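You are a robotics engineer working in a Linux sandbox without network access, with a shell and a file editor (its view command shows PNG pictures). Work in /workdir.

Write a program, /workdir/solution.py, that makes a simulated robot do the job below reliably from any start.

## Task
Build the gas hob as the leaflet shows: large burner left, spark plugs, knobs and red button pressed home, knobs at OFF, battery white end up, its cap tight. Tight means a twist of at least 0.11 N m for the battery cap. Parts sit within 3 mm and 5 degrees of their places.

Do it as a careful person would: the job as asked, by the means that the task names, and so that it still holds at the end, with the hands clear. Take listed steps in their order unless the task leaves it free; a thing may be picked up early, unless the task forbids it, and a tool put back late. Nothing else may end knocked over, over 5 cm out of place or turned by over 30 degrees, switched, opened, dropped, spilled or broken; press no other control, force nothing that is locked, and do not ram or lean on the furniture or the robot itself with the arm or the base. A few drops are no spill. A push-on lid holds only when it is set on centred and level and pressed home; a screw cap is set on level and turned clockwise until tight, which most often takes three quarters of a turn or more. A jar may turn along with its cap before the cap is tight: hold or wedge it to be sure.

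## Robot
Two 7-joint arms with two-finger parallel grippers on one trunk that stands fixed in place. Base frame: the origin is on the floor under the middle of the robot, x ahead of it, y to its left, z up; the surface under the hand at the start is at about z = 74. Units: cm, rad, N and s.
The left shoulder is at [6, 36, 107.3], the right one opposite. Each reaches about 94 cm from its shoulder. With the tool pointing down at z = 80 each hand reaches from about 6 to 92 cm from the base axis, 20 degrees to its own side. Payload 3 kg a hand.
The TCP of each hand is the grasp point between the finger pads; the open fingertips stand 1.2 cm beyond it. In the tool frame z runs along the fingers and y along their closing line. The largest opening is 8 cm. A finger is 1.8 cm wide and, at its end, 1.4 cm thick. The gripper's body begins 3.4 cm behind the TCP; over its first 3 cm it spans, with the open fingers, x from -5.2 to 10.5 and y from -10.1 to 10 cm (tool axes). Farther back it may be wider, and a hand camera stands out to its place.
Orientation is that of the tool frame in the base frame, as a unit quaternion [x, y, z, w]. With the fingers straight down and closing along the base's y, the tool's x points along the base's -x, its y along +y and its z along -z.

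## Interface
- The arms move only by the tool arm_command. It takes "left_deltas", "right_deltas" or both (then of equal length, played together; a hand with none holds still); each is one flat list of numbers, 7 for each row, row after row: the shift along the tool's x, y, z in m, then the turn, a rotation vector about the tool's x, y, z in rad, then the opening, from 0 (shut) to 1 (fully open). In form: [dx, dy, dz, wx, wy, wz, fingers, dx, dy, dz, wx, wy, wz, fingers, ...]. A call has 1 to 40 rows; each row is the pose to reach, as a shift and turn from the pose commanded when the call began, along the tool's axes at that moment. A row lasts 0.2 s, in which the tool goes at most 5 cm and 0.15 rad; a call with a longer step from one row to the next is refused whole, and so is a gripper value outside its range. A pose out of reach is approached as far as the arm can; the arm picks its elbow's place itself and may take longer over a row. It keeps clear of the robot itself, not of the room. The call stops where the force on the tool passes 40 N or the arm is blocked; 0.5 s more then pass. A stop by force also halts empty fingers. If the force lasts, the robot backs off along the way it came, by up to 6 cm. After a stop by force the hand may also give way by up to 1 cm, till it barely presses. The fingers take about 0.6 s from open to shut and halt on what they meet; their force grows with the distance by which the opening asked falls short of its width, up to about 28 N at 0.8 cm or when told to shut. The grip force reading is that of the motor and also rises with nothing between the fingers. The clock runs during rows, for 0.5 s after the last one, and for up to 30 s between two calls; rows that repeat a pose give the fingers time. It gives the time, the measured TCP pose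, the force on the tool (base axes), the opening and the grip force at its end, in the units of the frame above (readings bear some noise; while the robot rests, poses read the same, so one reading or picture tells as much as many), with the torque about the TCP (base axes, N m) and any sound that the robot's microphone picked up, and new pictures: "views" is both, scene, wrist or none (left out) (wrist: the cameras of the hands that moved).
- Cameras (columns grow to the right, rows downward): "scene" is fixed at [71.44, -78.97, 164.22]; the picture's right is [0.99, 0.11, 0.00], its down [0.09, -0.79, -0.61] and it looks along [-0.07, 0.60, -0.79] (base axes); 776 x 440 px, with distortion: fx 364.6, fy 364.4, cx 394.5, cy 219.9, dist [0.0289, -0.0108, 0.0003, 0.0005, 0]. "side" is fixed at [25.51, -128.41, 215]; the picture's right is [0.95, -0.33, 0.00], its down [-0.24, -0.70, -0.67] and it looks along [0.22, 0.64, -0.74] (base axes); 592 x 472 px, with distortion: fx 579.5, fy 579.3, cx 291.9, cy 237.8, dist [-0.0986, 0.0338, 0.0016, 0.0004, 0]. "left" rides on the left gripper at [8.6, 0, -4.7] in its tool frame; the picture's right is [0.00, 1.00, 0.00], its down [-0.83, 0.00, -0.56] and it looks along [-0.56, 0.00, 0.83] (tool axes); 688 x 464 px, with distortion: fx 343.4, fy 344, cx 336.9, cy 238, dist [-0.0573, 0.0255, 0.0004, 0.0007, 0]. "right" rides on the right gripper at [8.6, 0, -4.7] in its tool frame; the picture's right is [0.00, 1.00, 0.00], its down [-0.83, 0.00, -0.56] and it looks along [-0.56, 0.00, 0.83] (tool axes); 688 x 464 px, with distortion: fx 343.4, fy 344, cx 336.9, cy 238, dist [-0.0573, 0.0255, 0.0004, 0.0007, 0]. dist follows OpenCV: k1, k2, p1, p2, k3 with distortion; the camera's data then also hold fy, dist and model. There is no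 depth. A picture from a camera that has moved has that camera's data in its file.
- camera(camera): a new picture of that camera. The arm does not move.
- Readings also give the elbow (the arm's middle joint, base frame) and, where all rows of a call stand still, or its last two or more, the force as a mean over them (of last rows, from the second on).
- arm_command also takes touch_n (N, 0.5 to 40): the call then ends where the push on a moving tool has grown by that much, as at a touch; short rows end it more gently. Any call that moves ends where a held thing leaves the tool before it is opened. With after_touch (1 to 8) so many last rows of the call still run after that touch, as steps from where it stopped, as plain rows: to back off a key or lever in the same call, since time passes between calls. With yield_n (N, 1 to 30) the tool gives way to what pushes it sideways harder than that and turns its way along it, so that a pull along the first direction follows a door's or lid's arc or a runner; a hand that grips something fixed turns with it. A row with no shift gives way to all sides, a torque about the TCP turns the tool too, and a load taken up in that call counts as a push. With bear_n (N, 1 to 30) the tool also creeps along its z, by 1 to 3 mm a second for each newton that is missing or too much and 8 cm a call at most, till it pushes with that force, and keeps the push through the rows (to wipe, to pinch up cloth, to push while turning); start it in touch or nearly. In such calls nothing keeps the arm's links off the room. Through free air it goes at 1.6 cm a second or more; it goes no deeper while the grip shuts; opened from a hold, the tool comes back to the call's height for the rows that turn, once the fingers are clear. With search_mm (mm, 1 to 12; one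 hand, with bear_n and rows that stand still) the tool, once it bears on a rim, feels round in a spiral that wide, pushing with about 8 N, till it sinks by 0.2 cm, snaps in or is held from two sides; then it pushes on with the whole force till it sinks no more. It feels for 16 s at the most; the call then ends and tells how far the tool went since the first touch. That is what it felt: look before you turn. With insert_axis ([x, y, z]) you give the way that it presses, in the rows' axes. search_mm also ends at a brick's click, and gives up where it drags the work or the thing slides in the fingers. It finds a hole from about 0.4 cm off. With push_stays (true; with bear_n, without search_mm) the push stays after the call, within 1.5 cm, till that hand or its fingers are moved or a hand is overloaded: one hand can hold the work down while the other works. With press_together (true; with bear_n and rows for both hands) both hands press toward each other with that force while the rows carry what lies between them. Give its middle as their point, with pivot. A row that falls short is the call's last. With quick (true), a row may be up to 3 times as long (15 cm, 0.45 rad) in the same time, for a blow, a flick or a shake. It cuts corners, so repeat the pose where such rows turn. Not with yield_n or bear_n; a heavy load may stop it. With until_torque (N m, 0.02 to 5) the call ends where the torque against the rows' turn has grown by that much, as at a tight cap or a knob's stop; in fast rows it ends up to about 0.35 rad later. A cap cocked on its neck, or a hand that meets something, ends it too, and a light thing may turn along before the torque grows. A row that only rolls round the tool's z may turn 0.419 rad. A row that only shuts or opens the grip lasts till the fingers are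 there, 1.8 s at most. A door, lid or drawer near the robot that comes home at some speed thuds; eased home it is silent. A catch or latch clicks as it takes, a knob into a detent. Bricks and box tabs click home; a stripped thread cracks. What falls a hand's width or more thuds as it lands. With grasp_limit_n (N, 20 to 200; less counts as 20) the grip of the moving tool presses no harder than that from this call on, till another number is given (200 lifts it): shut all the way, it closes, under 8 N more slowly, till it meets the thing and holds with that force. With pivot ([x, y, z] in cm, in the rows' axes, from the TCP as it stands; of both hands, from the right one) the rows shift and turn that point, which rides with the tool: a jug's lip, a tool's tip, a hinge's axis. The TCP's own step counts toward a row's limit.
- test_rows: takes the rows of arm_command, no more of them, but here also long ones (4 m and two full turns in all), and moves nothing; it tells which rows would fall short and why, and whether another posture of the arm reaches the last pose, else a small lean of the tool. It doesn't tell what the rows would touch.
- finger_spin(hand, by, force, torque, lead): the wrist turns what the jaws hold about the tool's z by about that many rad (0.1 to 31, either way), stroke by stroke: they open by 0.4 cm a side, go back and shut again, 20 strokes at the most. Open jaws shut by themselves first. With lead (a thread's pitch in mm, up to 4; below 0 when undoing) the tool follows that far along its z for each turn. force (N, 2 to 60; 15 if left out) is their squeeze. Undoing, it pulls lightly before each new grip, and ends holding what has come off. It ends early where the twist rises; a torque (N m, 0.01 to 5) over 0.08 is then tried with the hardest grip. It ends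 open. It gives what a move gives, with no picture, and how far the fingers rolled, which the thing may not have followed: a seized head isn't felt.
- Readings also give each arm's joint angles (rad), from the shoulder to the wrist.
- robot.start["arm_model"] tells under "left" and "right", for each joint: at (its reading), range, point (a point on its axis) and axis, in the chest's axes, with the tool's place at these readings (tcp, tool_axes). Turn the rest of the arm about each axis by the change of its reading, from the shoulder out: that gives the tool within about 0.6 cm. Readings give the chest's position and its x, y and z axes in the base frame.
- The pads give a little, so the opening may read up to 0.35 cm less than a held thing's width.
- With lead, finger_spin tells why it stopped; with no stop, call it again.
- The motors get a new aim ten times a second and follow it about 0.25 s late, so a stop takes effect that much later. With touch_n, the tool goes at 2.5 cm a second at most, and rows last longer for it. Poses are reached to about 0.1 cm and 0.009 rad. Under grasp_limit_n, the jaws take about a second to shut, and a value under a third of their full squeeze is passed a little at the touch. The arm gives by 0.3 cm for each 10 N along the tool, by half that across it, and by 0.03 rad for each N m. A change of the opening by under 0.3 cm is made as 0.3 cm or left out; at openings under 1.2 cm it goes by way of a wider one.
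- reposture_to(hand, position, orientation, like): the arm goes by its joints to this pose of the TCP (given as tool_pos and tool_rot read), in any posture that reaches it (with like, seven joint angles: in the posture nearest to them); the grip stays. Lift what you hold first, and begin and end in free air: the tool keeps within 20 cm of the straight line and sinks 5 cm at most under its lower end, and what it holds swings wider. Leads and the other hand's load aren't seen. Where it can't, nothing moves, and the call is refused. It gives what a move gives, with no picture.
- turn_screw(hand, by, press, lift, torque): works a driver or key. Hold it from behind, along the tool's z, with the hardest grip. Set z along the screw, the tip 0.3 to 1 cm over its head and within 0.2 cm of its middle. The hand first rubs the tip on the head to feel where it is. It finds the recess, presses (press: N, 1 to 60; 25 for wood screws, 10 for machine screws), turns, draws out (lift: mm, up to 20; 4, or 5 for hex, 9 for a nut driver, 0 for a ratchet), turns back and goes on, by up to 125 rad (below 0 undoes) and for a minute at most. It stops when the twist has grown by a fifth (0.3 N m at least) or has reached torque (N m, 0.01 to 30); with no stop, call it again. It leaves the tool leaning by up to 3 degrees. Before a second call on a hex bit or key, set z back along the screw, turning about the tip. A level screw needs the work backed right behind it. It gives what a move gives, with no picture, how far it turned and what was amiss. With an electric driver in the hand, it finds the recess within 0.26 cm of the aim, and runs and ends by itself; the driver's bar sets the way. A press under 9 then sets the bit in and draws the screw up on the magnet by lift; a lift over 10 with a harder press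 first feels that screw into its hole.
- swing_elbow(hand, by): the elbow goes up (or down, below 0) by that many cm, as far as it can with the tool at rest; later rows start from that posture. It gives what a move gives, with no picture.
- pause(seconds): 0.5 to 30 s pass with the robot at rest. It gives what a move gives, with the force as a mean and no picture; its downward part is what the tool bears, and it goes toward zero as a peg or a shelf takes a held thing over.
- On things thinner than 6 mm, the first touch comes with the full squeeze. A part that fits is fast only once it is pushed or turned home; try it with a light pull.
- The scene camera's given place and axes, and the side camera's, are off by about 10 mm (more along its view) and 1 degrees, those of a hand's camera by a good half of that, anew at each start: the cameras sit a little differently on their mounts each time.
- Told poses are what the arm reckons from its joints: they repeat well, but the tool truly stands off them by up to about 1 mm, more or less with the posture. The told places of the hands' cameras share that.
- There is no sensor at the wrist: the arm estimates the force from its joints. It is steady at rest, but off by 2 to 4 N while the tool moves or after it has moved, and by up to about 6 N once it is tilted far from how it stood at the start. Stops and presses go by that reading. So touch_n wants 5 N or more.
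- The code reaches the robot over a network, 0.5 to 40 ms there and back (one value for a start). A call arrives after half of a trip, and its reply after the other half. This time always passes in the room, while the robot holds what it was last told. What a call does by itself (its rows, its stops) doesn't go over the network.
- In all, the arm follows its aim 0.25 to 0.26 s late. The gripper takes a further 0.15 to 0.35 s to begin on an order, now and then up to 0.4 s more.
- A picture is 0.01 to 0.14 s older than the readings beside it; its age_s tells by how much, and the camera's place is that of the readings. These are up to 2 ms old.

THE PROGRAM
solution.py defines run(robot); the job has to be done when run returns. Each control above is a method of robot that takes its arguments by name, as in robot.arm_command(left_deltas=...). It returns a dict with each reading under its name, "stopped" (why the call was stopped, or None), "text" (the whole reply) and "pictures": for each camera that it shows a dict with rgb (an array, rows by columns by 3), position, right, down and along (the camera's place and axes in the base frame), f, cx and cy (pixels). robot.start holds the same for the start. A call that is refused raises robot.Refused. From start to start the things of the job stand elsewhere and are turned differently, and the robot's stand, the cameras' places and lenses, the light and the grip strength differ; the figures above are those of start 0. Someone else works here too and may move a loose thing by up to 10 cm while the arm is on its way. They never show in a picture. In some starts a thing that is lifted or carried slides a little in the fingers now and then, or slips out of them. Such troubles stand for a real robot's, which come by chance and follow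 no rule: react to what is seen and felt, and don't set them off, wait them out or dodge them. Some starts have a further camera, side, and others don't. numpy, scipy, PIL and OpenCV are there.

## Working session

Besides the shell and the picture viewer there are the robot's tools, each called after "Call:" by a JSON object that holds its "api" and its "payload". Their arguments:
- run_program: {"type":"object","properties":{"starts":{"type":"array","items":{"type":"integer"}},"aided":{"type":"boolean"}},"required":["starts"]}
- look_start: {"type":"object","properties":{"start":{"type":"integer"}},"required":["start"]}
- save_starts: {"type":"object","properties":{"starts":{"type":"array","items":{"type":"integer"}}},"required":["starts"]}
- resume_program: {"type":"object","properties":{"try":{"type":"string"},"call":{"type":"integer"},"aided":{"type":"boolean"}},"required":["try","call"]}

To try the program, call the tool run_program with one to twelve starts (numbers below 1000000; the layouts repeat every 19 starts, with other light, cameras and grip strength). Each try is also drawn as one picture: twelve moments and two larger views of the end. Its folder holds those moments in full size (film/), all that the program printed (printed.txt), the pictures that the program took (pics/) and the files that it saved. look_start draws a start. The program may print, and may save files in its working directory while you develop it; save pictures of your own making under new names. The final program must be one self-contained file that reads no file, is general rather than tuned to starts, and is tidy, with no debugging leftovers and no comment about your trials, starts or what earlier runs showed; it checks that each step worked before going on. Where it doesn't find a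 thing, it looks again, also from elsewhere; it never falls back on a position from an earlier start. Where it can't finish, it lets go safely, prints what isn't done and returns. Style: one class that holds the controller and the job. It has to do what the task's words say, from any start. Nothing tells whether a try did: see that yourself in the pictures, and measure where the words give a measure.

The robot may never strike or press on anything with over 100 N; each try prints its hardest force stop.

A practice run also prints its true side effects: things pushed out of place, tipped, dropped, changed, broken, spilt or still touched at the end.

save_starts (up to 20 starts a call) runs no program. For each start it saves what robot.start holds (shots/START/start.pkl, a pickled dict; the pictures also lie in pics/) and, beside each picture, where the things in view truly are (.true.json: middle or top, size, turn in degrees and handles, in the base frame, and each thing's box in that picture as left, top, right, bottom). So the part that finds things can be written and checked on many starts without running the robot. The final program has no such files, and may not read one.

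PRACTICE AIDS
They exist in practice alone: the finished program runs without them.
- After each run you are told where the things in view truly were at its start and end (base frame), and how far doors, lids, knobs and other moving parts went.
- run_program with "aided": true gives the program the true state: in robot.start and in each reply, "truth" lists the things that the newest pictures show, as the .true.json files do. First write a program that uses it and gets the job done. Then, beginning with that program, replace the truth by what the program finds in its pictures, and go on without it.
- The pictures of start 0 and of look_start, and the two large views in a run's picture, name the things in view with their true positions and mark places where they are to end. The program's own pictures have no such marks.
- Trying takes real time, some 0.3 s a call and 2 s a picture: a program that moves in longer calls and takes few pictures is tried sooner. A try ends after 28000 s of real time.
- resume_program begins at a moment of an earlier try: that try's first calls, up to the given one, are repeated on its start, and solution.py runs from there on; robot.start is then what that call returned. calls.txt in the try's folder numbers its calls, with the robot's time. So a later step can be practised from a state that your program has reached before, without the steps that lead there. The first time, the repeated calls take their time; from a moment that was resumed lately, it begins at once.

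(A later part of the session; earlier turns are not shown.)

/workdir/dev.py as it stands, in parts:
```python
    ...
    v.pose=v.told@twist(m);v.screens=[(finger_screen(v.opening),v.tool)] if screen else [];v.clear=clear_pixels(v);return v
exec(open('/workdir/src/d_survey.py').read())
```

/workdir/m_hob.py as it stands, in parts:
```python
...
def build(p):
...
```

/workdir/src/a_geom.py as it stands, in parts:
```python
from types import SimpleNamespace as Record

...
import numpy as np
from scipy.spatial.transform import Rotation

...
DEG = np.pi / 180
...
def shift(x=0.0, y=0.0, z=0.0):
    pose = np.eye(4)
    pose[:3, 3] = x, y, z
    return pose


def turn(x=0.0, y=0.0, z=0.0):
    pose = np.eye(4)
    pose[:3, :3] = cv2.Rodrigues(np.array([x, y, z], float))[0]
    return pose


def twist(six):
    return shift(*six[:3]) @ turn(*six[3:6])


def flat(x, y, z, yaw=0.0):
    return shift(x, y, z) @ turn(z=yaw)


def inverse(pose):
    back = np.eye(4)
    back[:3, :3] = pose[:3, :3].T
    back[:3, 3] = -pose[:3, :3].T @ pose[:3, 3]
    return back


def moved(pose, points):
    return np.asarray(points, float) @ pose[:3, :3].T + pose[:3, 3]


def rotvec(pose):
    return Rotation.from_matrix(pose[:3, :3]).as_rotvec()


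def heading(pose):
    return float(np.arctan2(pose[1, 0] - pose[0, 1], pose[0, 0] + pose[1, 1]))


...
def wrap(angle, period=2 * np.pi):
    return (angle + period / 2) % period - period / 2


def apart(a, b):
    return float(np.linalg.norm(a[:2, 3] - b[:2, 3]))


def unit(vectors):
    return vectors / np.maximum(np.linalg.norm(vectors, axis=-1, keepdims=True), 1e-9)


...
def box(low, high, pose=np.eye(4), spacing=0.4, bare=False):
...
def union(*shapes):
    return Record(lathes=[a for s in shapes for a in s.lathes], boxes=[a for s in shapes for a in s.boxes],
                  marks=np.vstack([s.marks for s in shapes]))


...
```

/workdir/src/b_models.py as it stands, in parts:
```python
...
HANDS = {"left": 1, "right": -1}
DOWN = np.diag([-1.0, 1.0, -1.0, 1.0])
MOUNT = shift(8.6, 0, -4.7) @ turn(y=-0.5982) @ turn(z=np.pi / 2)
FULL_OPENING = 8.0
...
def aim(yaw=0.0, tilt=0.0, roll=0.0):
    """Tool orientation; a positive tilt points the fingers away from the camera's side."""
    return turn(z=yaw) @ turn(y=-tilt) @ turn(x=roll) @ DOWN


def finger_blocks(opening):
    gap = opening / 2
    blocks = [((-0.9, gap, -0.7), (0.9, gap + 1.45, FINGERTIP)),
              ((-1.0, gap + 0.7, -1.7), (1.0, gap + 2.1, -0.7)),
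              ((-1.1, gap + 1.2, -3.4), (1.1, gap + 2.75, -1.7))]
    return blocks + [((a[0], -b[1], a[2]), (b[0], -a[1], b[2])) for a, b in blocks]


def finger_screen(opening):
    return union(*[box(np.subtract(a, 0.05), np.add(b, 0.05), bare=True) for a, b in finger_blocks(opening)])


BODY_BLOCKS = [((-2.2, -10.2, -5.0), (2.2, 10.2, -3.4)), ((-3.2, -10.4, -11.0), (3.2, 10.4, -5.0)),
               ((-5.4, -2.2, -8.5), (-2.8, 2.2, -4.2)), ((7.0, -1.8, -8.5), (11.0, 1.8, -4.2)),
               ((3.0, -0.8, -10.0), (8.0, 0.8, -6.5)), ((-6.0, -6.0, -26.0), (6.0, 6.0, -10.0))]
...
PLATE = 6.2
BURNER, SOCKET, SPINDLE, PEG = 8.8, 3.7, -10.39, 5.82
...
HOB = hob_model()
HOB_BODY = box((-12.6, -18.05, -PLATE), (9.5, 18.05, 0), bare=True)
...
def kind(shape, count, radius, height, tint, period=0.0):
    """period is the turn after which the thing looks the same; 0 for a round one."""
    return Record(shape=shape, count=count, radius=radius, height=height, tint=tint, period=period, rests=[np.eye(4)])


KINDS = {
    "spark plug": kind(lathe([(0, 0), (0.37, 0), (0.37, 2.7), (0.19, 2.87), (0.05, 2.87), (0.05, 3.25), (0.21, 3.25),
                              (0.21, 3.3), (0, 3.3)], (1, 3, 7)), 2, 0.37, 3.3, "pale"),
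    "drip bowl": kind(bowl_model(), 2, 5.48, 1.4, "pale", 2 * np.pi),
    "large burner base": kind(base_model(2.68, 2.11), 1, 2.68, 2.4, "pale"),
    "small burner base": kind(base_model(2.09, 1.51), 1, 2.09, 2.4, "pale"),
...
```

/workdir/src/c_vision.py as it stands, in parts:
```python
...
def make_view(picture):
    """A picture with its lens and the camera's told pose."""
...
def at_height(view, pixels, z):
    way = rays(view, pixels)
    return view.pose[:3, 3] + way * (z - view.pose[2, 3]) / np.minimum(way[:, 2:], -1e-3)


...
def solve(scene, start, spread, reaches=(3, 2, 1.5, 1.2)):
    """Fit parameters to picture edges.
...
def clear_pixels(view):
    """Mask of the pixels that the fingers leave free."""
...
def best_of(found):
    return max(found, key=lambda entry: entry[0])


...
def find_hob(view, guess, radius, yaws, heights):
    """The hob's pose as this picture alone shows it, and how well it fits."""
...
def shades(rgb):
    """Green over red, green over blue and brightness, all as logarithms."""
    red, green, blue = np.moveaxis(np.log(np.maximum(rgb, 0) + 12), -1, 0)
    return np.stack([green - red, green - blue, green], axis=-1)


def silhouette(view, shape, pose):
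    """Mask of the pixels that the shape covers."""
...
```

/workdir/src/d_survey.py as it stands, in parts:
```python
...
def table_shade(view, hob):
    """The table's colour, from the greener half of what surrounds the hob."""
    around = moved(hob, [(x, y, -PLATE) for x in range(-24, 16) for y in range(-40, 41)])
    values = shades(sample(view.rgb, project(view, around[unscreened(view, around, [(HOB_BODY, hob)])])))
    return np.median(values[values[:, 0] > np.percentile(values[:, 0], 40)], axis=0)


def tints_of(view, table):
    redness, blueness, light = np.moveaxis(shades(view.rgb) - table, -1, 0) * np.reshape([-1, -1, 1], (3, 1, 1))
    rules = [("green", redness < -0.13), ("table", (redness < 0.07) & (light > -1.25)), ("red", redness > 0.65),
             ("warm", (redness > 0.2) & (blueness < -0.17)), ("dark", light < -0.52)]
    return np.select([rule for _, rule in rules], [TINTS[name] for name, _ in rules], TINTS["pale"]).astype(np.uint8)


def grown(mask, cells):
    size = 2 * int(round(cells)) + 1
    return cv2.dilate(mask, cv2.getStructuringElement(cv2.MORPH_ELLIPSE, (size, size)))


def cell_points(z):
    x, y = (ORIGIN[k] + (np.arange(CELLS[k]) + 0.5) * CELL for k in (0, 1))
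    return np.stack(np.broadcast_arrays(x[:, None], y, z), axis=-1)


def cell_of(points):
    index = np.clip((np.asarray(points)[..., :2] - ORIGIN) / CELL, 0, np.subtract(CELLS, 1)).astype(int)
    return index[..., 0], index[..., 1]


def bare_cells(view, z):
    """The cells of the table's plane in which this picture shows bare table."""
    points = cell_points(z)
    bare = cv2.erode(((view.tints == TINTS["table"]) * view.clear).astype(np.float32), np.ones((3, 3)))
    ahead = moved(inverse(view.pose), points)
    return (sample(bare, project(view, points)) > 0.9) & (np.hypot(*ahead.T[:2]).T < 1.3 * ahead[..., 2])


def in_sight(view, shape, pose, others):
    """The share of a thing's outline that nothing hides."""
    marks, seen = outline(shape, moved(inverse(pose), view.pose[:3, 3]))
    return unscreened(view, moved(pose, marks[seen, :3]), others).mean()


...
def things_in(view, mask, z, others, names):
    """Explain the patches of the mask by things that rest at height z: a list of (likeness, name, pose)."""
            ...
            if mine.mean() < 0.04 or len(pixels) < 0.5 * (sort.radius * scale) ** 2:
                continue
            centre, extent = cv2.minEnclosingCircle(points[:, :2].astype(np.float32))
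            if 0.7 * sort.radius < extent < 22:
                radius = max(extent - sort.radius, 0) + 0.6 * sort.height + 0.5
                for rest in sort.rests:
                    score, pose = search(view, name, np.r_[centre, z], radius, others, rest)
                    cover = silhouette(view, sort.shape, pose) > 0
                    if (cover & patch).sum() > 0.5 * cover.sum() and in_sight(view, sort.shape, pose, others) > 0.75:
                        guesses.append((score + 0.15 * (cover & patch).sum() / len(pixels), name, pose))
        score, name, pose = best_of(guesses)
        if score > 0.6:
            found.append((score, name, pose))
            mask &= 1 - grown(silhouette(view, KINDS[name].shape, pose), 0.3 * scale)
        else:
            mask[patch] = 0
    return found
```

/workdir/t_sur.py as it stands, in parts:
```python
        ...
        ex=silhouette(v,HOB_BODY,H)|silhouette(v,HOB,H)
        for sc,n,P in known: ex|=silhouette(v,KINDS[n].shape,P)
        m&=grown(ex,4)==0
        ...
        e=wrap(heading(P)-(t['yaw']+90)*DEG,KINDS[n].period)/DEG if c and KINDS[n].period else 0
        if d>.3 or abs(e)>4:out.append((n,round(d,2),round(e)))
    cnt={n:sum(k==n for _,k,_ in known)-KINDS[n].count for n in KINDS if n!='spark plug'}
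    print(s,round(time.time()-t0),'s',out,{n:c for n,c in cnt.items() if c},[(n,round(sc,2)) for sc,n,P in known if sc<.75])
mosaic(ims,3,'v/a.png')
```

View /workdir/v/a.png

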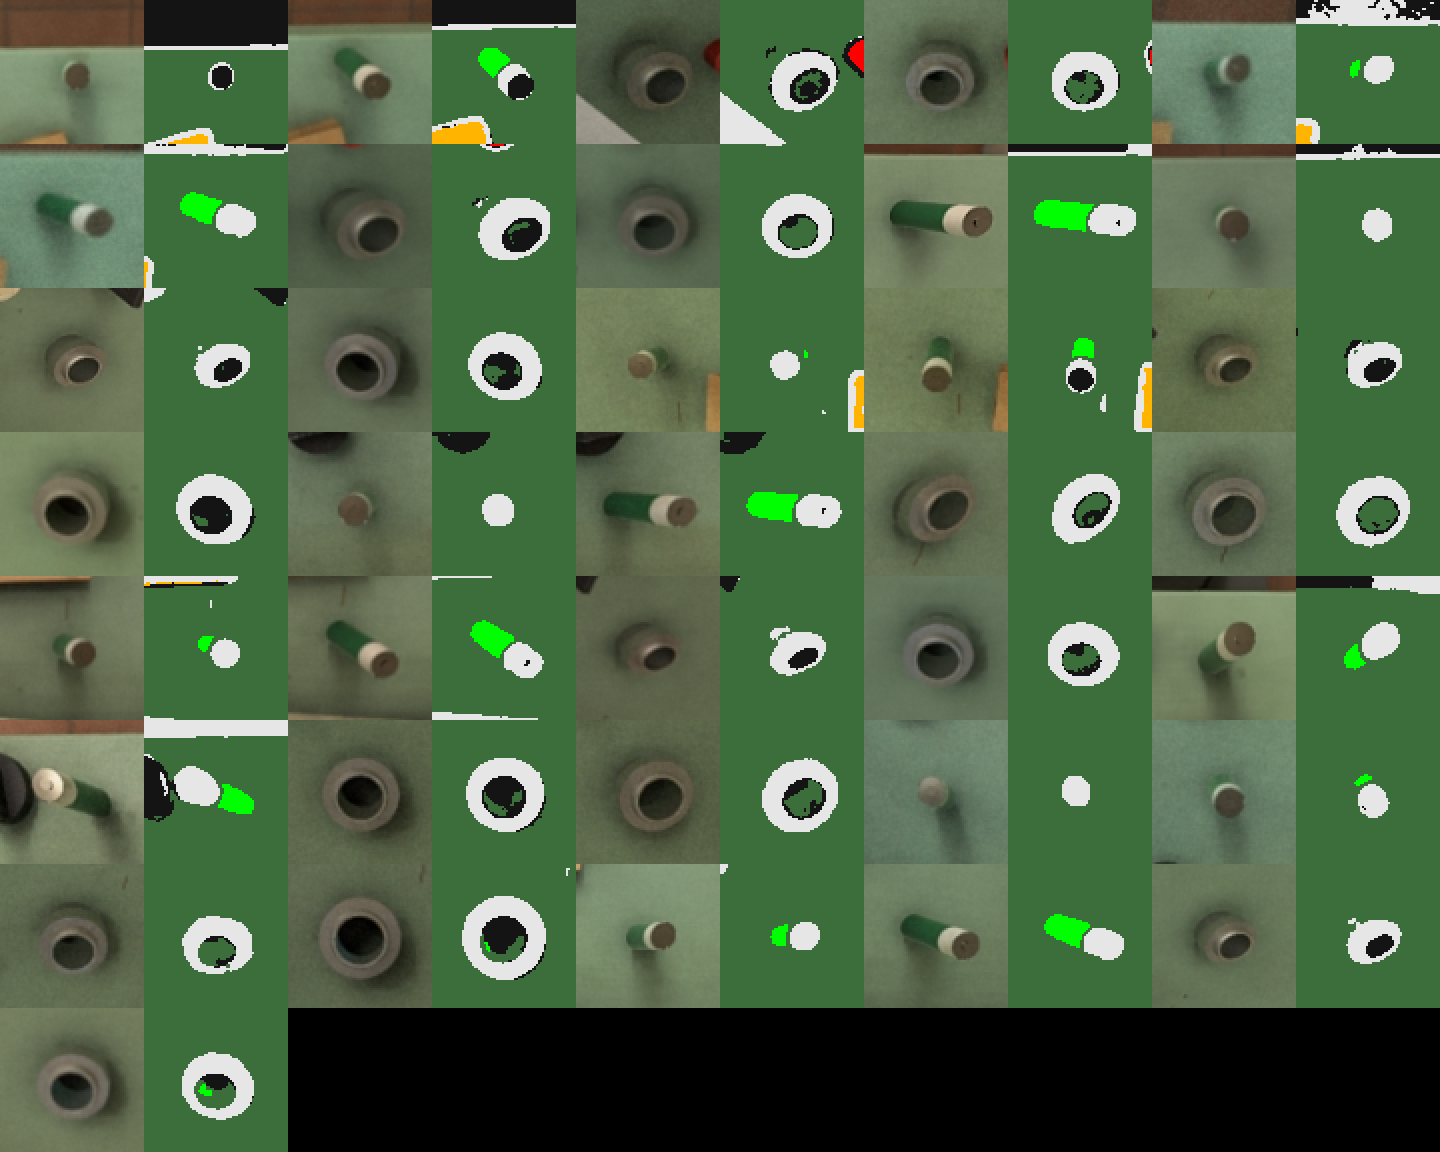

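```bash
cd /workdir && python3 - <<'E'
import re
p='src/d_survey.py';s=open(p).read()
s=s.replace('''    rules = [("green", redness < -0.13), ("table"''','''    green = grown(cv2.erode((redness < -0.13).astype(np.uint8), np.ones((2, 2))), 2) > 0
    rules = [("green", green), ("table"''')
s=s.replace('''if (cover & patch).sum() > 0.5 * cover.sum() and in_sight(view, sort.shape, pose, others) > 0.75:
                        guesses.append((score + 0.15 * (cover & patch).sum() / len(pixels), name, pose))''','''if (cover & patch).sum() > 0.5 * cover.sum():
                        score *= min(in_sight(view, sort.shape, pose, others) + 0.1, 1) * min(0.75 + scale / 40, 1)
                        guesses.append((score + 0.15 * (cover & patch).sum() / len(pixels), name, pose))''')
s+='''def distinct(sightings):
    """The best of the sightings that neither overlap nor outnumber their kind."""
    kept = []
    for score, name, pose in sorted(sightings, key=lambda entry: -entry[0]):
        clash = any(apart(pose, other) < 0.7 * (KINDS[name].radius + KINDS[its].radius) for _, its, other in kept)
        if not clash and sum(its == name for _, its, _ in kept) < KINDS[name].count:
            kept.append((score, name, pose))
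    return kept


'''
open(p,'w').write(s)
p='t_sur.py';s=open(p).read()
s=s.replace("for sc,n,P in known: ex|=silhouette(v,KINDS[n].shape,P)","for sc,n,P in distinct(known): ex|=silhouette(v,KINDS[n].shape,P)*(sc>.87)")
s=s.replace("    out=[]\n","    out=[];known=distinct(known)\n").replace("round(d,2)","round(float(d),2)").replace("round(sc,2)","round(float(sc),2)").replace("sc<.75","sc<.85")
open(p,'w').write(s)
E
python3 t_sur.py
```

```text
0 16 s [] {} [('drip bowl', 0.83)]
1 19 s [('drip bowl', 0.35, -1), ('drip bowl', 0.1, 27), ('small burner cap', 0.36, 0)] {} [('small burner base', 0.82), ('knob', 0.81), ('pan support', 0.77), ('drip bowl', 0.76), ('large burner base', 0.76)]
2 11 s [] {} [('small burner base', 0.82)]
3 11 s [] {} [('small burner base', 0.79)]
5 11 s [] {} [('drip bowl', 0.85), ('battery cap', 0.77)]
7 8 s [] {} [('small burner base', 0.71)]
12 9 s [] {} [('drip bowl', 0.83), ('drip bowl', 0.81)]
15 11 s [] {} [('drip bowl', 0.85)]
16 10 s [] {} [('drip bowl', 0.83), ('small burner base', 0.78)]
```

```bash
cd /workdir
cat > src/e_plan.py <<'E'
# ---------------------------------------------------------------- reach and room

def skin(shape, spacing=0.16):
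    """Points all over a shape's surface."""
    points = []
    for at, profile in shape.lathes:
        for a, b in zip(profile, np.roll(profile, -1, axis=0)):
            for r, z in np.linspace(a, b, int(np.linalg.norm(b - a) / spacing) + 2):
                angles = np.linspace(0, 2 * np.pi, int(2 * np.pi * r / spacing) + 2)
                points.append(np.c_[at[0] + r * np.cos(angles), at[1] + r * np.sin(angles), z + 0 * angles])
    for into, (low, high) in shape.boxes:
        ticks = [np.linspace(a, b, int((b - a) / spacing) + 2) for a, b in zip(low, high)]
        for axis in range(3):
            faces = np.meshgrid(*[t[[0, -1]] if k == axis else t for k, t in enumerate(ticks)])
            points.append(moved(inverse(into), np.stack(faces, axis=-1).reshape(-1, 3)))
    return np.vstack(points)


def block_skin(blocks, spacing):
    return skin(union(*[box(low, high, bare=True) for low, high in blocks]), spacing)


SKINS = {name: skin(sort.shape) for name, sort in KINDS.items()}
HOB_SKIN = skin(union(HOB, HOB_BODY))
BODY_SKIN = np.vstack([block_skin(BODY_BLOCKS[:4], 0.55), block_skin(BODY_BLOCKS[4:], 1.2)])


def finger_skin(*openings):
    return block_skin([block for opening in openings for block in finger_blocks(opening)], 0.45)


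def headroom(heights, pose, points):
    """The least height of the points above the height map."""
    points = moved(pose, points)
    return float((points[:, 2] - heights[cell_of(points)]).min())


def stance(hand, pose):
    """Position, yaw, tilt and roll of the tool, the yaw counted within the wrist's range."""
    yaw, pitch, roll = Rotation.from_matrix((pose @ DOWN)[:3, :3]).as_euler("ZYX")
    middle = bearing(hand, pose) - HANDS[hand] * 45 * DEG
    return np.r_[pose[:3, 3], middle + wrap(yaw - middle), -pitch, roll]


def shoulder(hand):
    return np.array([6.0, 36.0 * HANDS[hand], 107.3])


def bearing(hand, pose):
    x, y, _ = moved(pose, [0, 0, -20.7]) - shoulder(hand)
    return np.arctan2(y, x)


def strain(hand, pose):
    """The cost of holding the tool at a pose; infinite where the arm cannot."""
    way = bearing(hand, pose)
    outward = np.array([np.cos(way), np.sin(way), 0])
    wrist = moved(pose, [0, 0, -20.7]) - 8.8 * unit(outward - (outward @ pose[:3, 2]) * pose[:3, 2])
    stretch = np.linalg.norm(wrist - shoulder(hand))
    rolled = stance(hand, pose)[3] - way
    if not 26 < stretch < 70 or abs(rolled + HANDS[hand] * 45 * DEG) > 150 * DEG:
        return np.inf
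    return 0.25 * rolled ** 2 + 0.1 * max(stretch - 64, 30 - stretch, 0) + 0.003 * stretch


def route(hand, poses, pace):
    """Tool poses along the straight stretches through the given ones, at most pace apart."""
    stances = [stance(hand, pose) for pose in poses]
    steps = []
    for a, b in zip(stances[:-1], stances[1:]):
        count = int(max(np.linalg.norm(b[:3] - a[:3]) / pace, (abs(b[3] - a[3]) + np.hypot(*(b - a)[4:])) / 0.14)) + 1
        steps += [shift(*s[:3]) @ aim(*s[3:]) for s in np.linspace(a, b, count + 1)[1:]]
    return steps


def looking(point, distance, yaw, tilt):
    """The tool pose from which its camera sees the point in the middle of the picture."""
    camera = aim(yaw, tilt) @ MOUNT
    return shift(*(np.asarray(point) - distance * camera[:3, 2] - camera[:3, 3])) @ aim(yaw, tilt)


# ---------------------------------------------------------------- ways to hold the parts

def grips(tip, width, yaws=(0,), x=0.0, play=1.1, cost=0.0, tilts=(0, 10, -10, 20, -20)):
    """Holds with the fingertips at the height tip of the part; a play below 0 spreads the fingers inside it."""
    found = []
    for yaw in yaws:
        for tilt in np.multiply(tilts, DEG):
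            pose = shift(x, 0, tip + 0.5 * np.cos(tilt) + 0.9 * abs(np.sin(tilt))) @ aim(yaw * DEG, tilt) @ shift(z=-0.7)
            found.append(Record(pose=pose, width=width, ready=width + play, grip=0.0 if play > 0 else FULL_OPENING,
                                cost=cost + 2 * abs(tilt) + 6 * tilt ** 2))
    return found


AROUND = range(0, 360, 15)
HOLDS = {
    "spark plug": grips(2.0, 0.7, play=1.3),
    "drip bowl": grips(0.32, 6.5, AROUND, play=-1.5, tilts=(0, 8, -8, 16, -16)),
    "large burner base": grips(0.7, 5.3),
    "small burner base": grips(0.7, 4.15),
    "large flame ring": grips(0.15, 5.5),
    "small flame ring": grips(0.15, 4.3),
    "large burner cap": grips(0.13, 5.75),
    "small burner cap": grips(0.13, 4.55),
    "pan support": grips(4.35, 0.6, (0, 180), x=2.95, play=1.2),
    "bezel": grips(0.12, 4.05),
    "knob": grips(1.4, 1.0, (0, 180), play=1.3) + grips(0.15, 3.4, AROUND, cost=1.5, tilts=(0, 10, -10)),
    "battery": grips(3.9, 1.4, play=1.4),
    "battery cap": grips(0.8, 2.95, tilts=(0,)),
    "red button": grips(0.15, 2.05),
}


def step(name, x, y, z, above):
    """A part, its seat in the hob's frame, and how far above the seat it is free of the hob."""
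    return Record(name=name, seat=shift(x, y, z), above=above)


SIZES = (("large", BURNER), ("small", -BURNER))
STEPS = [*[step("spark plug", SOCKET, y, 0.1, 0.8) for _, y in SIZES],
         *[step("drip bowl", 0, y, 0, 3.5) for _, y in SIZES],
         *[step(f"{size} burner base", 0, y, 0.2, 1.7) for size, y in SIZES],
         *[step(f"{size} flame ring", 0, y, 2.1, 0.6) for size, y in SIZES],
         *[step(f"{size} burner cap", 0, y, 2.7, 0.6) for size, y in SIZES],
         *[step("pan support", 0, y, 0, 1.5) for _, y in SIZES],
         *[step("bezel", SPINDLE, y, 0, 2.2) for _, y in SIZES],
         *[step("knob", SPINDLE, y, 0.85, 1.4) for _, y in SIZES],
         step("battery", SPINDLE, 0, -4.2, 4.8),
         step("battery cap", SPINDLE, 0, 0.1, 0.8),
         step("red button", SPINDLE, 0, 1.9, 0.6)]


def variants(name, pose):
    """The poses in which a thing looks the same as in this one."""
    return [pose @ turn(z=yaw) for yaw in np.arange(0, 2 * np.pi - 0.01, KINDS[name].period or 15 * DEG)]


E
cat > src/f_job.py <<'E'
# ---------------------------------------------------------------- the job

TABLE = 74.0


class Setback(Exception):
    """A step did not go as meant; it may be tried again."""


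class HobBuilder:
    def __init__(self, robot):
        self.robot, self.reading = robot, robot.start
        self.openings = dict.fromkeys(HANDS, FULL_OPENING)
        self.mounts = dict.fromkeys(HANDS, np.eye(4))
        self.shades = {}
        self.hob = None
        self.things = []
        self.held = None
        self.bare = np.zeros(CELLS, bool)
        self.blocked = np.zeros(CELLS, np.uint8)

    # ------------------------------------------------------------ moving

    def tool(self, hand):
        pose = shift(*self.reading[f"{hand}_tool_pos"])
        pose[:3, :3] = Rotation.from_quat(self.reading[f"{hand}_tool_rot"]).as_matrix()
        return pose

    def command(self, hand, poses, **options):
        """One call through the given tool poses; None keeps the pose. True if it ran to its end."""
        back, rows = inverse(self.tool(hand)), []
        for pose in poses:
            change = np.eye(4) if pose is None else back @ pose
            rows += [*change[:3, 3] / 100, *rotvec(change), self.openings[hand] / FULL_OPENING]
        self.reading = self.robot.arm_command(**{f"{hand}_deltas": [float(value) for value in rows]}, **options)
        return not self.reading["stopped"]

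    def move(self, hand, *poses, pace=4.5, **options):
        steps = route(hand, [self.tool(hand), *poses], pace)
        while len(steps) > 20:
            if not self.command(hand, steps[:20], **{k: v for k, v in options.items() if k != "views"}):
                return False
            steps = route(hand, [self.tool(hand), steps[20]], pace) + steps[21:]
        return self.command(hand, steps + steps[-1:] * ("views" in options), **options)

    def set_opening(self, hand, opening):
        self.openings[hand] = float(np.clip(opening, 0, FULL_OPENING))
        self.command(hand, [None] * 2)

    def height_map(self, margin, without=(), hollow=None):
        """The top of everything known, widened by margin; hollow is a (pose, radius) to leave out."""
        heights = np.where(self.blocked, TABLE + 28, TABLE).astype(np.float32)
        skins = [moved(thing.pose, SKINS[thing.name]) for thing in self.things if not any(thing is t for t in without)]
        points = np.vstack(skins + [moved(self.hob, HOB_SKIN)])
        if hollow:
            points = points[np.linalg.norm(points[:, :2] - hollow[0][:2, 3], axis=1) > hollow[1]]
        np.maximum.at(heights, cell_of(points), points[:, 2].astype(np.float32))
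        return grown(heights, margin / CELL)

    def travel(self, hand, goal, **options):
        """Go up, across and down to the goal, clear of everything known."""
        if np.linalg.norm(self.tool(other_hand(hand))[:3, 3] - self.rest_pose(other_hand(hand))[:3, 3]) > 3:
            self.cross(other_hand(hand), self.rest_pose(other_hand(hand)))
        self.cross(hand, goal, **options)

    def cross(self, hand, goal, **options):
        start, heights = self.tool(hand), self.height_map(1.5)
        points = [BODY_SKIN, finger_skin(self.reading[f"{hand}_opening"], self.openings[hand])]
        if self.held and self.held.hand == hand:
            points.append(moved(self.held.pose, SKINS[self.held.name][::5]))
        points, ways = np.vstack(points), []
        for back in (0, 8, 16):
            middle = (stance(hand, start) + stance(hand, goal)) / 2 - [back, 0, 0, 0, 0, 0]
            corners = [start, shift(*middle[:3]) @ aim(*middle[3:]), goal]
            safe = max(pose[2, 3] - headroom(heights, pose, points) for pose in route(hand, corners, 1.5)) + 2
            ways.append((-safe - back / 4, [shift(z=max(safe - pose[2, 3], 0)) @ pose for pose in corners]))
        if not self.move(hand, *best_of(ways)[1], goal, **options):
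            raise Setback(f"the {hand} arm was stopped on its way: {self.reading['stopped']}")

    @staticmethod
    def rest_pose(hand):
        return shift(36, 36 * HANDS[hand], 112) @ aim()

    # ------------------------------------------------------------ seeing

    def view(self, hand):
        """The hand camera's picture of the last reply."""
        view = make_view(self.reading["pictures"][hand])
        view.hand, view.tool, view.opening = hand, view.told @ inverse(MOUNT), self.reading[f"{hand}_opening"]
        return self.mounted(view)

    def mounted(self, view):
        view.pose = view.told @ self.mounts[view.hand]
        view.screens = [(finger_screen(view.opening + k), view.tool) for k in ([0] if view.hand in self.shades else [-2, 2])]
        view.clear = clear_pixels(view)
        if view.hand in self.shades:
            view.tints = tints_of(view, self.shades[view.hand])
        return view

    def look(self, hand, pose):
        self.travel(hand, pose, views="wrist")
        return self.view(hand)

    def look_at(self, hand, point, distance, yaw, tilt):
        """Look at a point or, where the arm cannot, at the nearest one that it can."""
        heights = self.height_map(2)
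        for dx, dy in sorted(itertools.product(range(-24, 25, 3), repeat=2), key=lambda d: np.hypot(*d)):
            pose = looking(np.add(point, [dx, dy, 0]), distance, yaw, tilt)
            if strain(hand, pose) < np.inf and headroom(heights, pose, np.vstack([BODY_SKIN, finger_skin(8)])) > 1:
                return self.look(hand, pose)
        raise Setback("there is no place to look from")

    def screens(self, without=()):
        """What may stand in the way of a view, as (shape, pose) pairs."""
        return [(union(HOB, HOB_BODY), self.hob)] + [(KINDS[thing.name].shape, thing.pose) for thing in self.things
                                                     if not any(thing is t for t in without)]

    def locate_hob(self):
        """Find the hob from high above."""
        for hand, x in (("right", 54), ("left", 48), ("right", 62)):
            other = other_hand(hand)
            self.move(other, shift(z=max(112 - self.tool(other)[2, 3], 0)) @ self.tool(other), self.rest_pose(other))
            self.move(hand, shift(z=max(112 - self.tool(hand)[2, 3], 0)) @ self.tool(hand),
                      shift(x, 5 * HANDS[hand], 114) @ aim(0, -10 * DEG), views="wrist")
            score, pose = find_hob(self.view(hand), flat(x + 14, 0, TABLE + PLATE), 24, np.arange(-24, 25, 2) * DEG, (-2, 0, 2))
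            if score > 0.55:
                self.hob = flat(*pose[:2, 3], TABLE + PLATE, heading(pose))
                return
        raise Setback("the hob was not found")

    def calibrate(self, hand):
        """Learn how the hand's camera sits on its mount from views of the hob."""
        side, views = HANDS[hand], []
        for x, y, distance, yaw, tilt in ((-3, 4, 28, 0, -10), (-3, 5, 24, -60, -10), (-6, 4, 19, 0, 20),
                                          (-6, 5, 19, 30, -30), (-6, 5, 19, 85, 15), (-4, 4, 24, 150, -10)):
            views.append(self.look_at(hand, moved(self.hob, [x, side * y, 0]), distance, -side * yaw * DEG, tilt * DEG))
        mount, self.hob = calibration(views, self.hob, self.mounted, self.mounts)
        self.shades[hand] = table_shade(self.mounted(views[0]), self.hob)

    def survey_views(self, hand):
        side, (x, y) = HANDS[hand], self.hob[:2, 3]
        return [self.look_at(hand, (x + dx, y + side * dy, TABLE), 36, 0, -20 * DEG)
                for dx, dy in ((-22, 10), (-16, 38), (6, 42))]

    def sightings(self, view, known):
        """Things on the table that the picture shows beside the known (name, pose) pairs."""
        pixels = np.stack(np.meshgrid(*map(np.arange, view.clear.shape[::-1])), axis=-1)
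        open_table = grown(self.blocked, 2)[cell_of(at_height(view, pixels, TABLE))].reshape(view.clear.shape) == 0
        explained = silhouette(view, union(HOB, HOB_BODY), self.hob)
        for name, pose in known:
            explained |= silhouette(view, KINDS[name].shape, pose)
        mask = open_table & (view.tints != TINTS["table"]) & (view.clear > 0) & (grown(explained, 4) == 0)
        return things_in(view, mask, TABLE, [(HOB_BODY, self.hob)], [name for name in KINDS if name != "spark plug"])

    def survey(self, views):
        for view in views:
            self.bare |= bare_cells(view, TABLE)
        self.blocked = cv2.morphologyEx((~self.bare).astype(np.uint8), cv2.MORPH_OPEN, np.ones((53, 53)))
        found = []
        for view in views:
            found += self.sightings(view, [(name, pose) for score, name, pose in distinct(found) if score > 0.87])
        self.things = [Record(name=name, pose=pose, fitted=False) for _, name, pose in distinct(found)]
        for block in [thing for thing in self.things if thing.name == "block"]:
            self.things += [Record(name="spark plug", pose=block.pose @ shift(0, y, 0.4), fitted=False) for y in (-3.58, 3.58)]
        front = np.nonzero(self.bare.sum(axis=1) > 100)[0].min()
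        self.blocked[:front + 8] = 0
        near = np.abs(moved(inverse(self.hob), cell_points(TABLE))[..., :2] + [1.5, 0]) < [18, 23]
        self.blocked[near.all(axis=-1)] = 0

    # ------------------------------------------------------------ planning

    def fit_costs(self, hand, name, hold, pose, maps):
        """The cheapest (cost, variant of the pose) for the hand at a part, given the tight and the wide height map."""
        fingers, options = finger_skin(hold.ready, hold.width), [(np.inf, None)]
        tries = sorted(((strain(hand, variant @ hold.pose), k, variant) for k, variant in enumerate(variants(name, pose))))
        for cost, _, variant in tries:
            if cost >= min(option[0] for option in options):
                break
            tool = variant @ hold.pose
            for heights, body, penalty in zip(maps, (0.15, 0.4, 0.8), (np.inf, 1.5, 0.5)):
                if headroom(heights, tool, fingers) < 0.02 or headroom(heights, tool, BODY_SKIN) < body:
                    cost += penalty
                    break
            options.append((cost + max(strain(hand, shift(z=9) @ tool) - 9, 0), variant))
        return min(options, key=lambda option: option[0])

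    def maps_at(self, name, pose, without):
        hollow = None if name in ("drip bowl", "pan support") else (pose, KINDS[name].radius + 0.35)
        return [self.height_map(margin, without, hollow) for margin in (0.25, 0.5, 1.0)]

    def plan(self, thing, seat):
        """The best hand, hold and turns for taking a thing to a seat, or None."""
        here, there = self.maps_at(thing.name, thing.pose, [thing]), self.maps_at(thing.name, seat, [thing])
        best = Record(cost=np.inf)
        for hold in sorted(HOLDS[thing.name], key=lambda hold: hold.cost):
            for hand in HANDS:
                if hold.cost < best.cost:
                    taking, source = self.fit_costs(hand, thing.name, hold, thing.pose, here)
                    if hold.cost + taking < best.cost:
                        setting, goal = self.fit_costs(hand, thing.name, hold, seat, there)
                        if hold.cost + taking + setting < best.cost:
                            best = Record(cost=hold.cost + taking + setting, thing=thing, hand=hand, hold=hold,
                                          source=source, goal=goal)
        return best if best.cost < np.inf else None


def other_hand(hand):
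    return "left" if hand == "right" else "right"
E
cat >> src/c_vision.py <<'E'
def calibration(views, hob, remount, mounts):
    """The camera mount and the hob's pose that fit all the views of one hand."""
    hand, points = views[0].hand, HOB.marks[::25, :3]
    x = np.zeros(10)
    for radius, yaws, heights, least in ((5, (-3, -1.5, 0, 1.5, 3), (-2, -1, 0, 1, 2), 0.5), (1.5, (-1, 0, 1), (-0.4, 0, 0.4), 0.6)):
        fits = [(view, *find_hob(view, hob @ flat(*x[6:]), radius, np.multiply(yaws, DEG), heights)) for view in views]
        good = [(view, inverse(view.pose) @ pose) for view, score, pose in fits if score > least]

        def misses(x):
            return np.concatenate([(moved(twist(x[:6]) @ seen, points) - moved(inverse(view.told) @ hob @ flat(*x[6:]), points)).ravel()
                                   for view, seen in good] + [x * [0.1, 0.1, 0.1, 5, 5, 5, 0, 0, 3, 0]])

        x = least_squares(misses, x, loss="soft_l1", f_scale=0.1).x
        mounts[hand] = twist(x[:6])
        for view in views:
            remount(view)
    x = solve(lambda x: [(view, shift(*x[10 + 3 * k:13 + 3 * k]) @ view.told @ twist(x[:6]), HOB, hob @ flat(*x[6:10]), ())
                         for k, view in enumerate(views)],
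              np.r_[x[:8], 0, x[9], np.zeros(3 * len(views))], np.r_[1, 1, 1, 0.1, 0.1, 0.1, 1, 1, 0.02, 0.1, np.full(3 * len(views), 0.02)],
              (4, 3, 2, 1.5, 1.2))
    mounts[hand] = twist(x[:6])
    print(hand, np.round([f[1] for f in fits], 2), x[:3].round(2), (x[3:6] / DEG).round(2), x[6:].round(2))
    return mounts[hand], hob @ flat(*x[6:10])


E
sed -i 's/^from types import/import itertools\nfrom types import/; s/^from scipy.spatial.transform/from scipy.optimize import least_squares\nfrom scipy.spatial.transform/' src/a_geom.py
cat > build.py <<'E'
import sys,glob
s=''.join(open(f).read().rstrip('\n')+'\n\n\n' for f in sorted(glob.glob('/workdir/src/*.py'))).rstrip('\n')+'\n'
if len(sys.argv)>1: s+="\n\nexec(open('/workdir/%s').read())\n"%sys.argv[1]
open('/workdir/solution.py','w').write(s)
E
cat > hook1.py <<'E'
import pickle,time
def run(robot):
    t0=time.time();b=HobBuilder(robot);b.locate_hob();V=[]
    for h in ('right','left'):
        b.calibrate(h);V+=b.survey_views(h)
    t1=time.time();b.survey(V)
    print('wall',t1-t0,time.time()-t1,'missing',{n:k.count-sum(t.name==n for t in b.things) for n,k in KINDS.items() if k.count!=sum(t.name==n for t in b.things)})
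    pickle.dump({k:v for k,v in b.__dict__.items() if k not in('robot','reading')},open('state.pkl','wb'))
E
python3 build.py hook1.py && python3 -c "
import time;t=time.time();import solution;print(time.time()-t, len(solution.BODY_SKIN),len(solution.finger_skin(3)))"
```

```text
0.8106186389923096 5408 1020
```

Call:
{"api": "run_program", "payload": {"starts": [20,19,31]}}

```text
start 20: the program ran to its end; ended at 92 s after 23 calls; force stops 0; side effects: none; picture: runs/008_start20/film.png
truly, at the start (base frame, cm): gas hob middle [68.8, -1.0, 78.2], turned -95.0 degrees; drip bowl middle [55.5, 28.9, 74.7], turned -91.0 degrees; large burner base middle [85.9, -52.9, 75.2], turned -134.0 degrees; large flame ring middle [76.1, 45.2, 74.5], turned 129.0 degrees; large burner cap middle [57.7, -49.1, 74.6], turned 70.0 degrees; pan support middle [78.5, 29.0, 76.7], turned 169.0 degrees; knob bezel middle [48.1, 39.6, 74.4], turned 13.0 degrees; drip bowl middle [60.0, -28.8, 74.7], turned 97.0 degrees; small burner base middle [62.3, 50.3, 75.2], turned -37.0 degrees; small flame ring middle [67.4, -44.3, 74.5], turned 15.0 degrees; small burner cap middle [62.6, 42.9, 74.6], turned -4.0 degrees; pan support middle [83.0, -35.7, 76.7], turned 152.0 degrees; knob bezel middle [48.0, -22.0, 74.4], turned 12.0 degrees; igniter battery middle [44.7, 7.3, 76.5], turned 122.0 degrees; hob knob middle [48.7, 18.3, 75.2], turned 30.0 degrees; spark plug middle [49.5, -4.1, 76.1], turned -89.0 degrees
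truly, at the end (base frame, cm): gas hob middle [68.8, -1.0, 78.2], turned -95.0 degrees; drip bowl middle [55.5, 28.9, 74.7], turned -91.0 degrees; large burner base middle [85.9, -52.9, 75.2], turned -134.0 degrees; large flame ring middle [76.1, 45.2, 74.5], turned 129.0 degrees; large burner cap middle [57.7, -49.1, 74.6], turned 70.0 degrees; pan support middle [78.5, 29.0, 76.7], turned 169.0 degrees; knob bezel middle [48.1, 39.6, 74.4], turned 13.0 degrees; drip bowl middle [60.0, -28.8, 74.7], turned 97.0 degrees; small burner base middle [62.3, 50.3, 75.2], turned -37.0 degrees; small flame ring middle [67.4, -44.3, 74.5], turned 15.0 degrees; small burner cap middle [62.6, 42.9, 74.6], turned -4.0 degrees; pan support middle [83.0, -35.7, 76.7], turned 152.0 degrees; knob bezel middle [48.0, -22.0, 74.4], turned 12.0 degrees; igniter battery middle [44.7, 7.3, 76.5], turned 122.0 degrees; spark plug middle [49.4, 3.1, 76.1], turned -89.0 degrees; hob knob middle [48.7, 18.3, 75.2], turned 30.0 degrees
right [0.79 0.79 0.81 0.8  0.82 0.81] [-0.26 -0.31 -0.52] [ 0.22  0.15 -0.42] [-0.71 -0.22 -0.01  0.01 -0.02 -0.    0.   -0.02 -0.01  0.01  0.02 -0.
 -0.01  0.01  0.02  0.01  0.01  0.02 -0.01  0.   -0.02  0.  ]
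left [0.82 0.83 0.82 0.8  0.86 0.85] [0.71 0.04 0.02] [-0.32  0.36  0.4 ] [-0.05  0.16  0.01 -0.   -0.01 -0.01 -0.01  0.01  0.01 -0.01 -0.01  0.01
 -0.02  0.01 -0.02  0.   -0.    0.01  0.02  0.   -0.01  0.  ]
wall 108.44768595695496 6.7779436111450195 missing {}

start 19: the program ran to its end; ended at 91 s after 23 calls; force stops 0; side effects: none; picture: runs/008_start19/film.png
truly, at the start (base frame, cm): gas hob middle [78.9, -4.2, 78.2], turned -87.0 degrees; drip bowl middle [53.1, 20.8, 74.7], turned -58.0 degrees; large burner base middle [83.6, -50.7, 75.2], turned -83.0 degrees; large flame ring middle [86.8, 47.2, 74.5], turned -146.0 degrees; large burner cap middle [70.6, -36.1, 74.6], turned 159.0 degrees; pan support middle [75.6, 23.8, 76.7], turned 1.0 degrees; knob bezel middle [59.7, 34.2, 74.4], turned 85.0 degrees; drip bowl middle [57.4, -35.5, 74.7], turned 111.0 degrees; small burner base middle [65.2, 46.7, 75.2], turned 95.0 degrees; small flame ring middle [61.6, -57.3, 74.5], turned 30.0 degrees; small burner cap middle [78.4, 38.2, 74.6], turned -104.0 degrees; pan support middle [84.3, -36.8, 76.7], turned -79.0 degrees; knob bezel middle [58.6, -21.5, 74.4], turned -116.0 degrees; igniter battery middle [48.4, -1.8, 76.5], turned -154.0 degrees; spark plug middle [54.0, -3.3, 76.1], turned -74.0 degrees; hob knob middle [52.6, 6.8, 75.2], turned -98.0 degrees
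truly, at the end (base frame, cm): gas hob middle [78.9, -4.2, 78.2], turned -87.0 degrees; drip bowl middle [53.1, 20.8, 74.7], turned -58.0 degrees; large burner base middle [83.6, -50.7, 75.2], turned -83.0 degrees; large flame ring middle [86.8, 47.2, 74.5], turned -146.0 degrees; large burner cap middle [70.6, -36.1, 74.6], turned 159.0 degrees; pan support middle [75.6, 23.8, 76.7], turned 1.0 degrees; knob bezel middle [59.7, 34.2, 74.4], turned 85.0 degrees; drip bowl middle [57.4, -35.5, 74.7], turned 111.0 degrees; small burner base middle [65.2, 46.7, 75.2], turned 95.0 degrees; small flame ring middle [61.6, -57.3, 74.5], turned 30.0 degrees; small burner cap middle [78.4, 38.2, 74.6], turned -104.0 degrees; pan support middle [84.3, -36.8, 76.7], turned -79.0 degrees; knob bezel middle [58.6, -21.5, 74.4], turned -116.0 degrees; igniter battery middle [48.4, -1.8, 76.5], turned -154.0 degrees; spark plug middle [54.0, -3.3, 76.1], turned -74.0 degrees; hob knob middle [52.6, 6.8, 75.2], turned -98.0 degrees
right [0.83 0.83 0.84 0.76 0.85 0.83] [-0.37 -0.11 -0.08] [ 0.14 -0.18  0.23] [-0.31 -0.59 -0.   -0.    0.    0.03  0.02  0.01  0.02 -0.01  0.   -0.04
 -0.    0.   -0.01  0.01  0.01  0.    0.   -0.02  0.   -0.01]
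left [0.77 0.81 0.8  0.78 0.83 0.77] [ 0.22  0.1  -0.68] [ 0.31 -0.1   0.34] [-0.24  0.06  0.01 -0.    0.    0.02  0.01  0.01  0.02  0.02 -0.01 -0.01
  0.    0.   -0.01  0.   -0.02 -0.   -0.03  0.02 -0.01 -0.01]
wall 102.9826135635376 15.18158507347107 missing {}

start 31: the program ran to its end; ended at 95 s after 23 calls; force stops 0; side effects: none; picture: runs/008_start31/film.png
truly, at the start (base frame, cm): gas hob middle [58.6, 1.4, 78.2], turned -92.0 degrees; drip bowl middle [39.3, 27.7, 74.7], turned 5.0 degrees; large burner base middle [72.1, -37.8, 75.2], turned 30.0 degrees; large flame ring middle [33.0, 46.5, 74.5], turned 62.0 degrees; large burner cap middle [36.4, -52.1, 74.6], turned 22.0 degrees; pan support middle [59.1, 36.3, 76.7], turned -71.0 degrees; knob bezel middle [41.1, 12.5, 74.4], turned -100.0 degrees; drip bowl middle [42.6, -25.7, 74.7], turned -13.0 degrees; small burner base middle [72.3, 44.0, 75.2], turned 164.0 degrees; small flame ring middle [46.1, -55.4, 74.5], turned -69.0 degrees; small burner cap middle [48.9, 54.6, 74.6], turned -19.0 degrees; pan support middle [59.5, -27.9, 76.7], turned -93.0 degrees; knob bezel middle [31.3, -18.8, 74.4], turned 18.0 degrees; igniter battery middle [30.4, -4.1, 76.5], turned -9.0 degrees; hob knob middle [34.6, 16.9, 75.2], turned -97.0 degrees; hob knob middle [29.7, -9.2, 75.2], turned -86.0 degrees
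truly, at the end (base frame, cm): gas hob middle [58.6, 1.4, 78.2], turned -92.0 degrees; drip bowl middle [39.3, 27.7, 74.7], turned 5.0 degrees; large burner base middle [72.1, -37.8, 75.2], turned 30.0 degrees; large flame ring middle [33.0, 46.5, 74.5], turned 62.0 degrees; large burner cap middle [36.4, -52.1, 74.6], turned 22.0 degrees; pan support middle [59.1, 36.3, 76.7], turned -71.0 degrees; knob bezel middle [41.1, 12.5, 74.4], turned -100.0 degrees; drip bowl middle [42.6, -25.7, 74.7], turned -13.0 degrees; small burner base middle [72.3, 44.0, 75.2], turned 164.0 degrees; small flame ring middle [46.1, -55.4, 74.5], turned -69.0 degrees; small burner cap middle [48.9, 54.6, 74.6], turned -19.0 degrees; pan support middle [59.5, -27.9, 76.7], turned -93.0 degrees; knob bezel middle [31.3, -18.8, 74.4], turned 18.0 degrees; igniter battery middle [30.4, -4.1, 76.5], turned -9.0 degrees; spark plug middle [35.9, -3.0, 76.1], turned -84.0 degrees; hob knob middle [34.6, 16.9, 75.2], turned -97.0 degrees
right [0.72 0.75 0.77 0.77 0.81 0.73] [ 0.02  0.13 -1.07] [-0.28 -0.13  0.48] [-0.11 -0.06 -0.   -0.01 -0.01  0.    0.   -0.   -0.    0.01  0.    0.01
 -0.    0.   -0.01 -0.    0.01  0.    0.   -0.   -0.01 -0.  ]
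left [0.83 0.83 0.82 0.8  0.86 0.85] [ 0.4  -0.05 -0.08] [-0.19  0.68 -0.19] [ 0.06  0.04  0.02 -0.    0.01  0.01  0.01 -0.01 -0.01 -0.   -0.01  0.01
 -0.01  0.   -0.03  0.    0.01  0.01 -0.01 -0.01  0.   -0.01]
wall 107.49484395980835 14.042830467224121 missing {}
```

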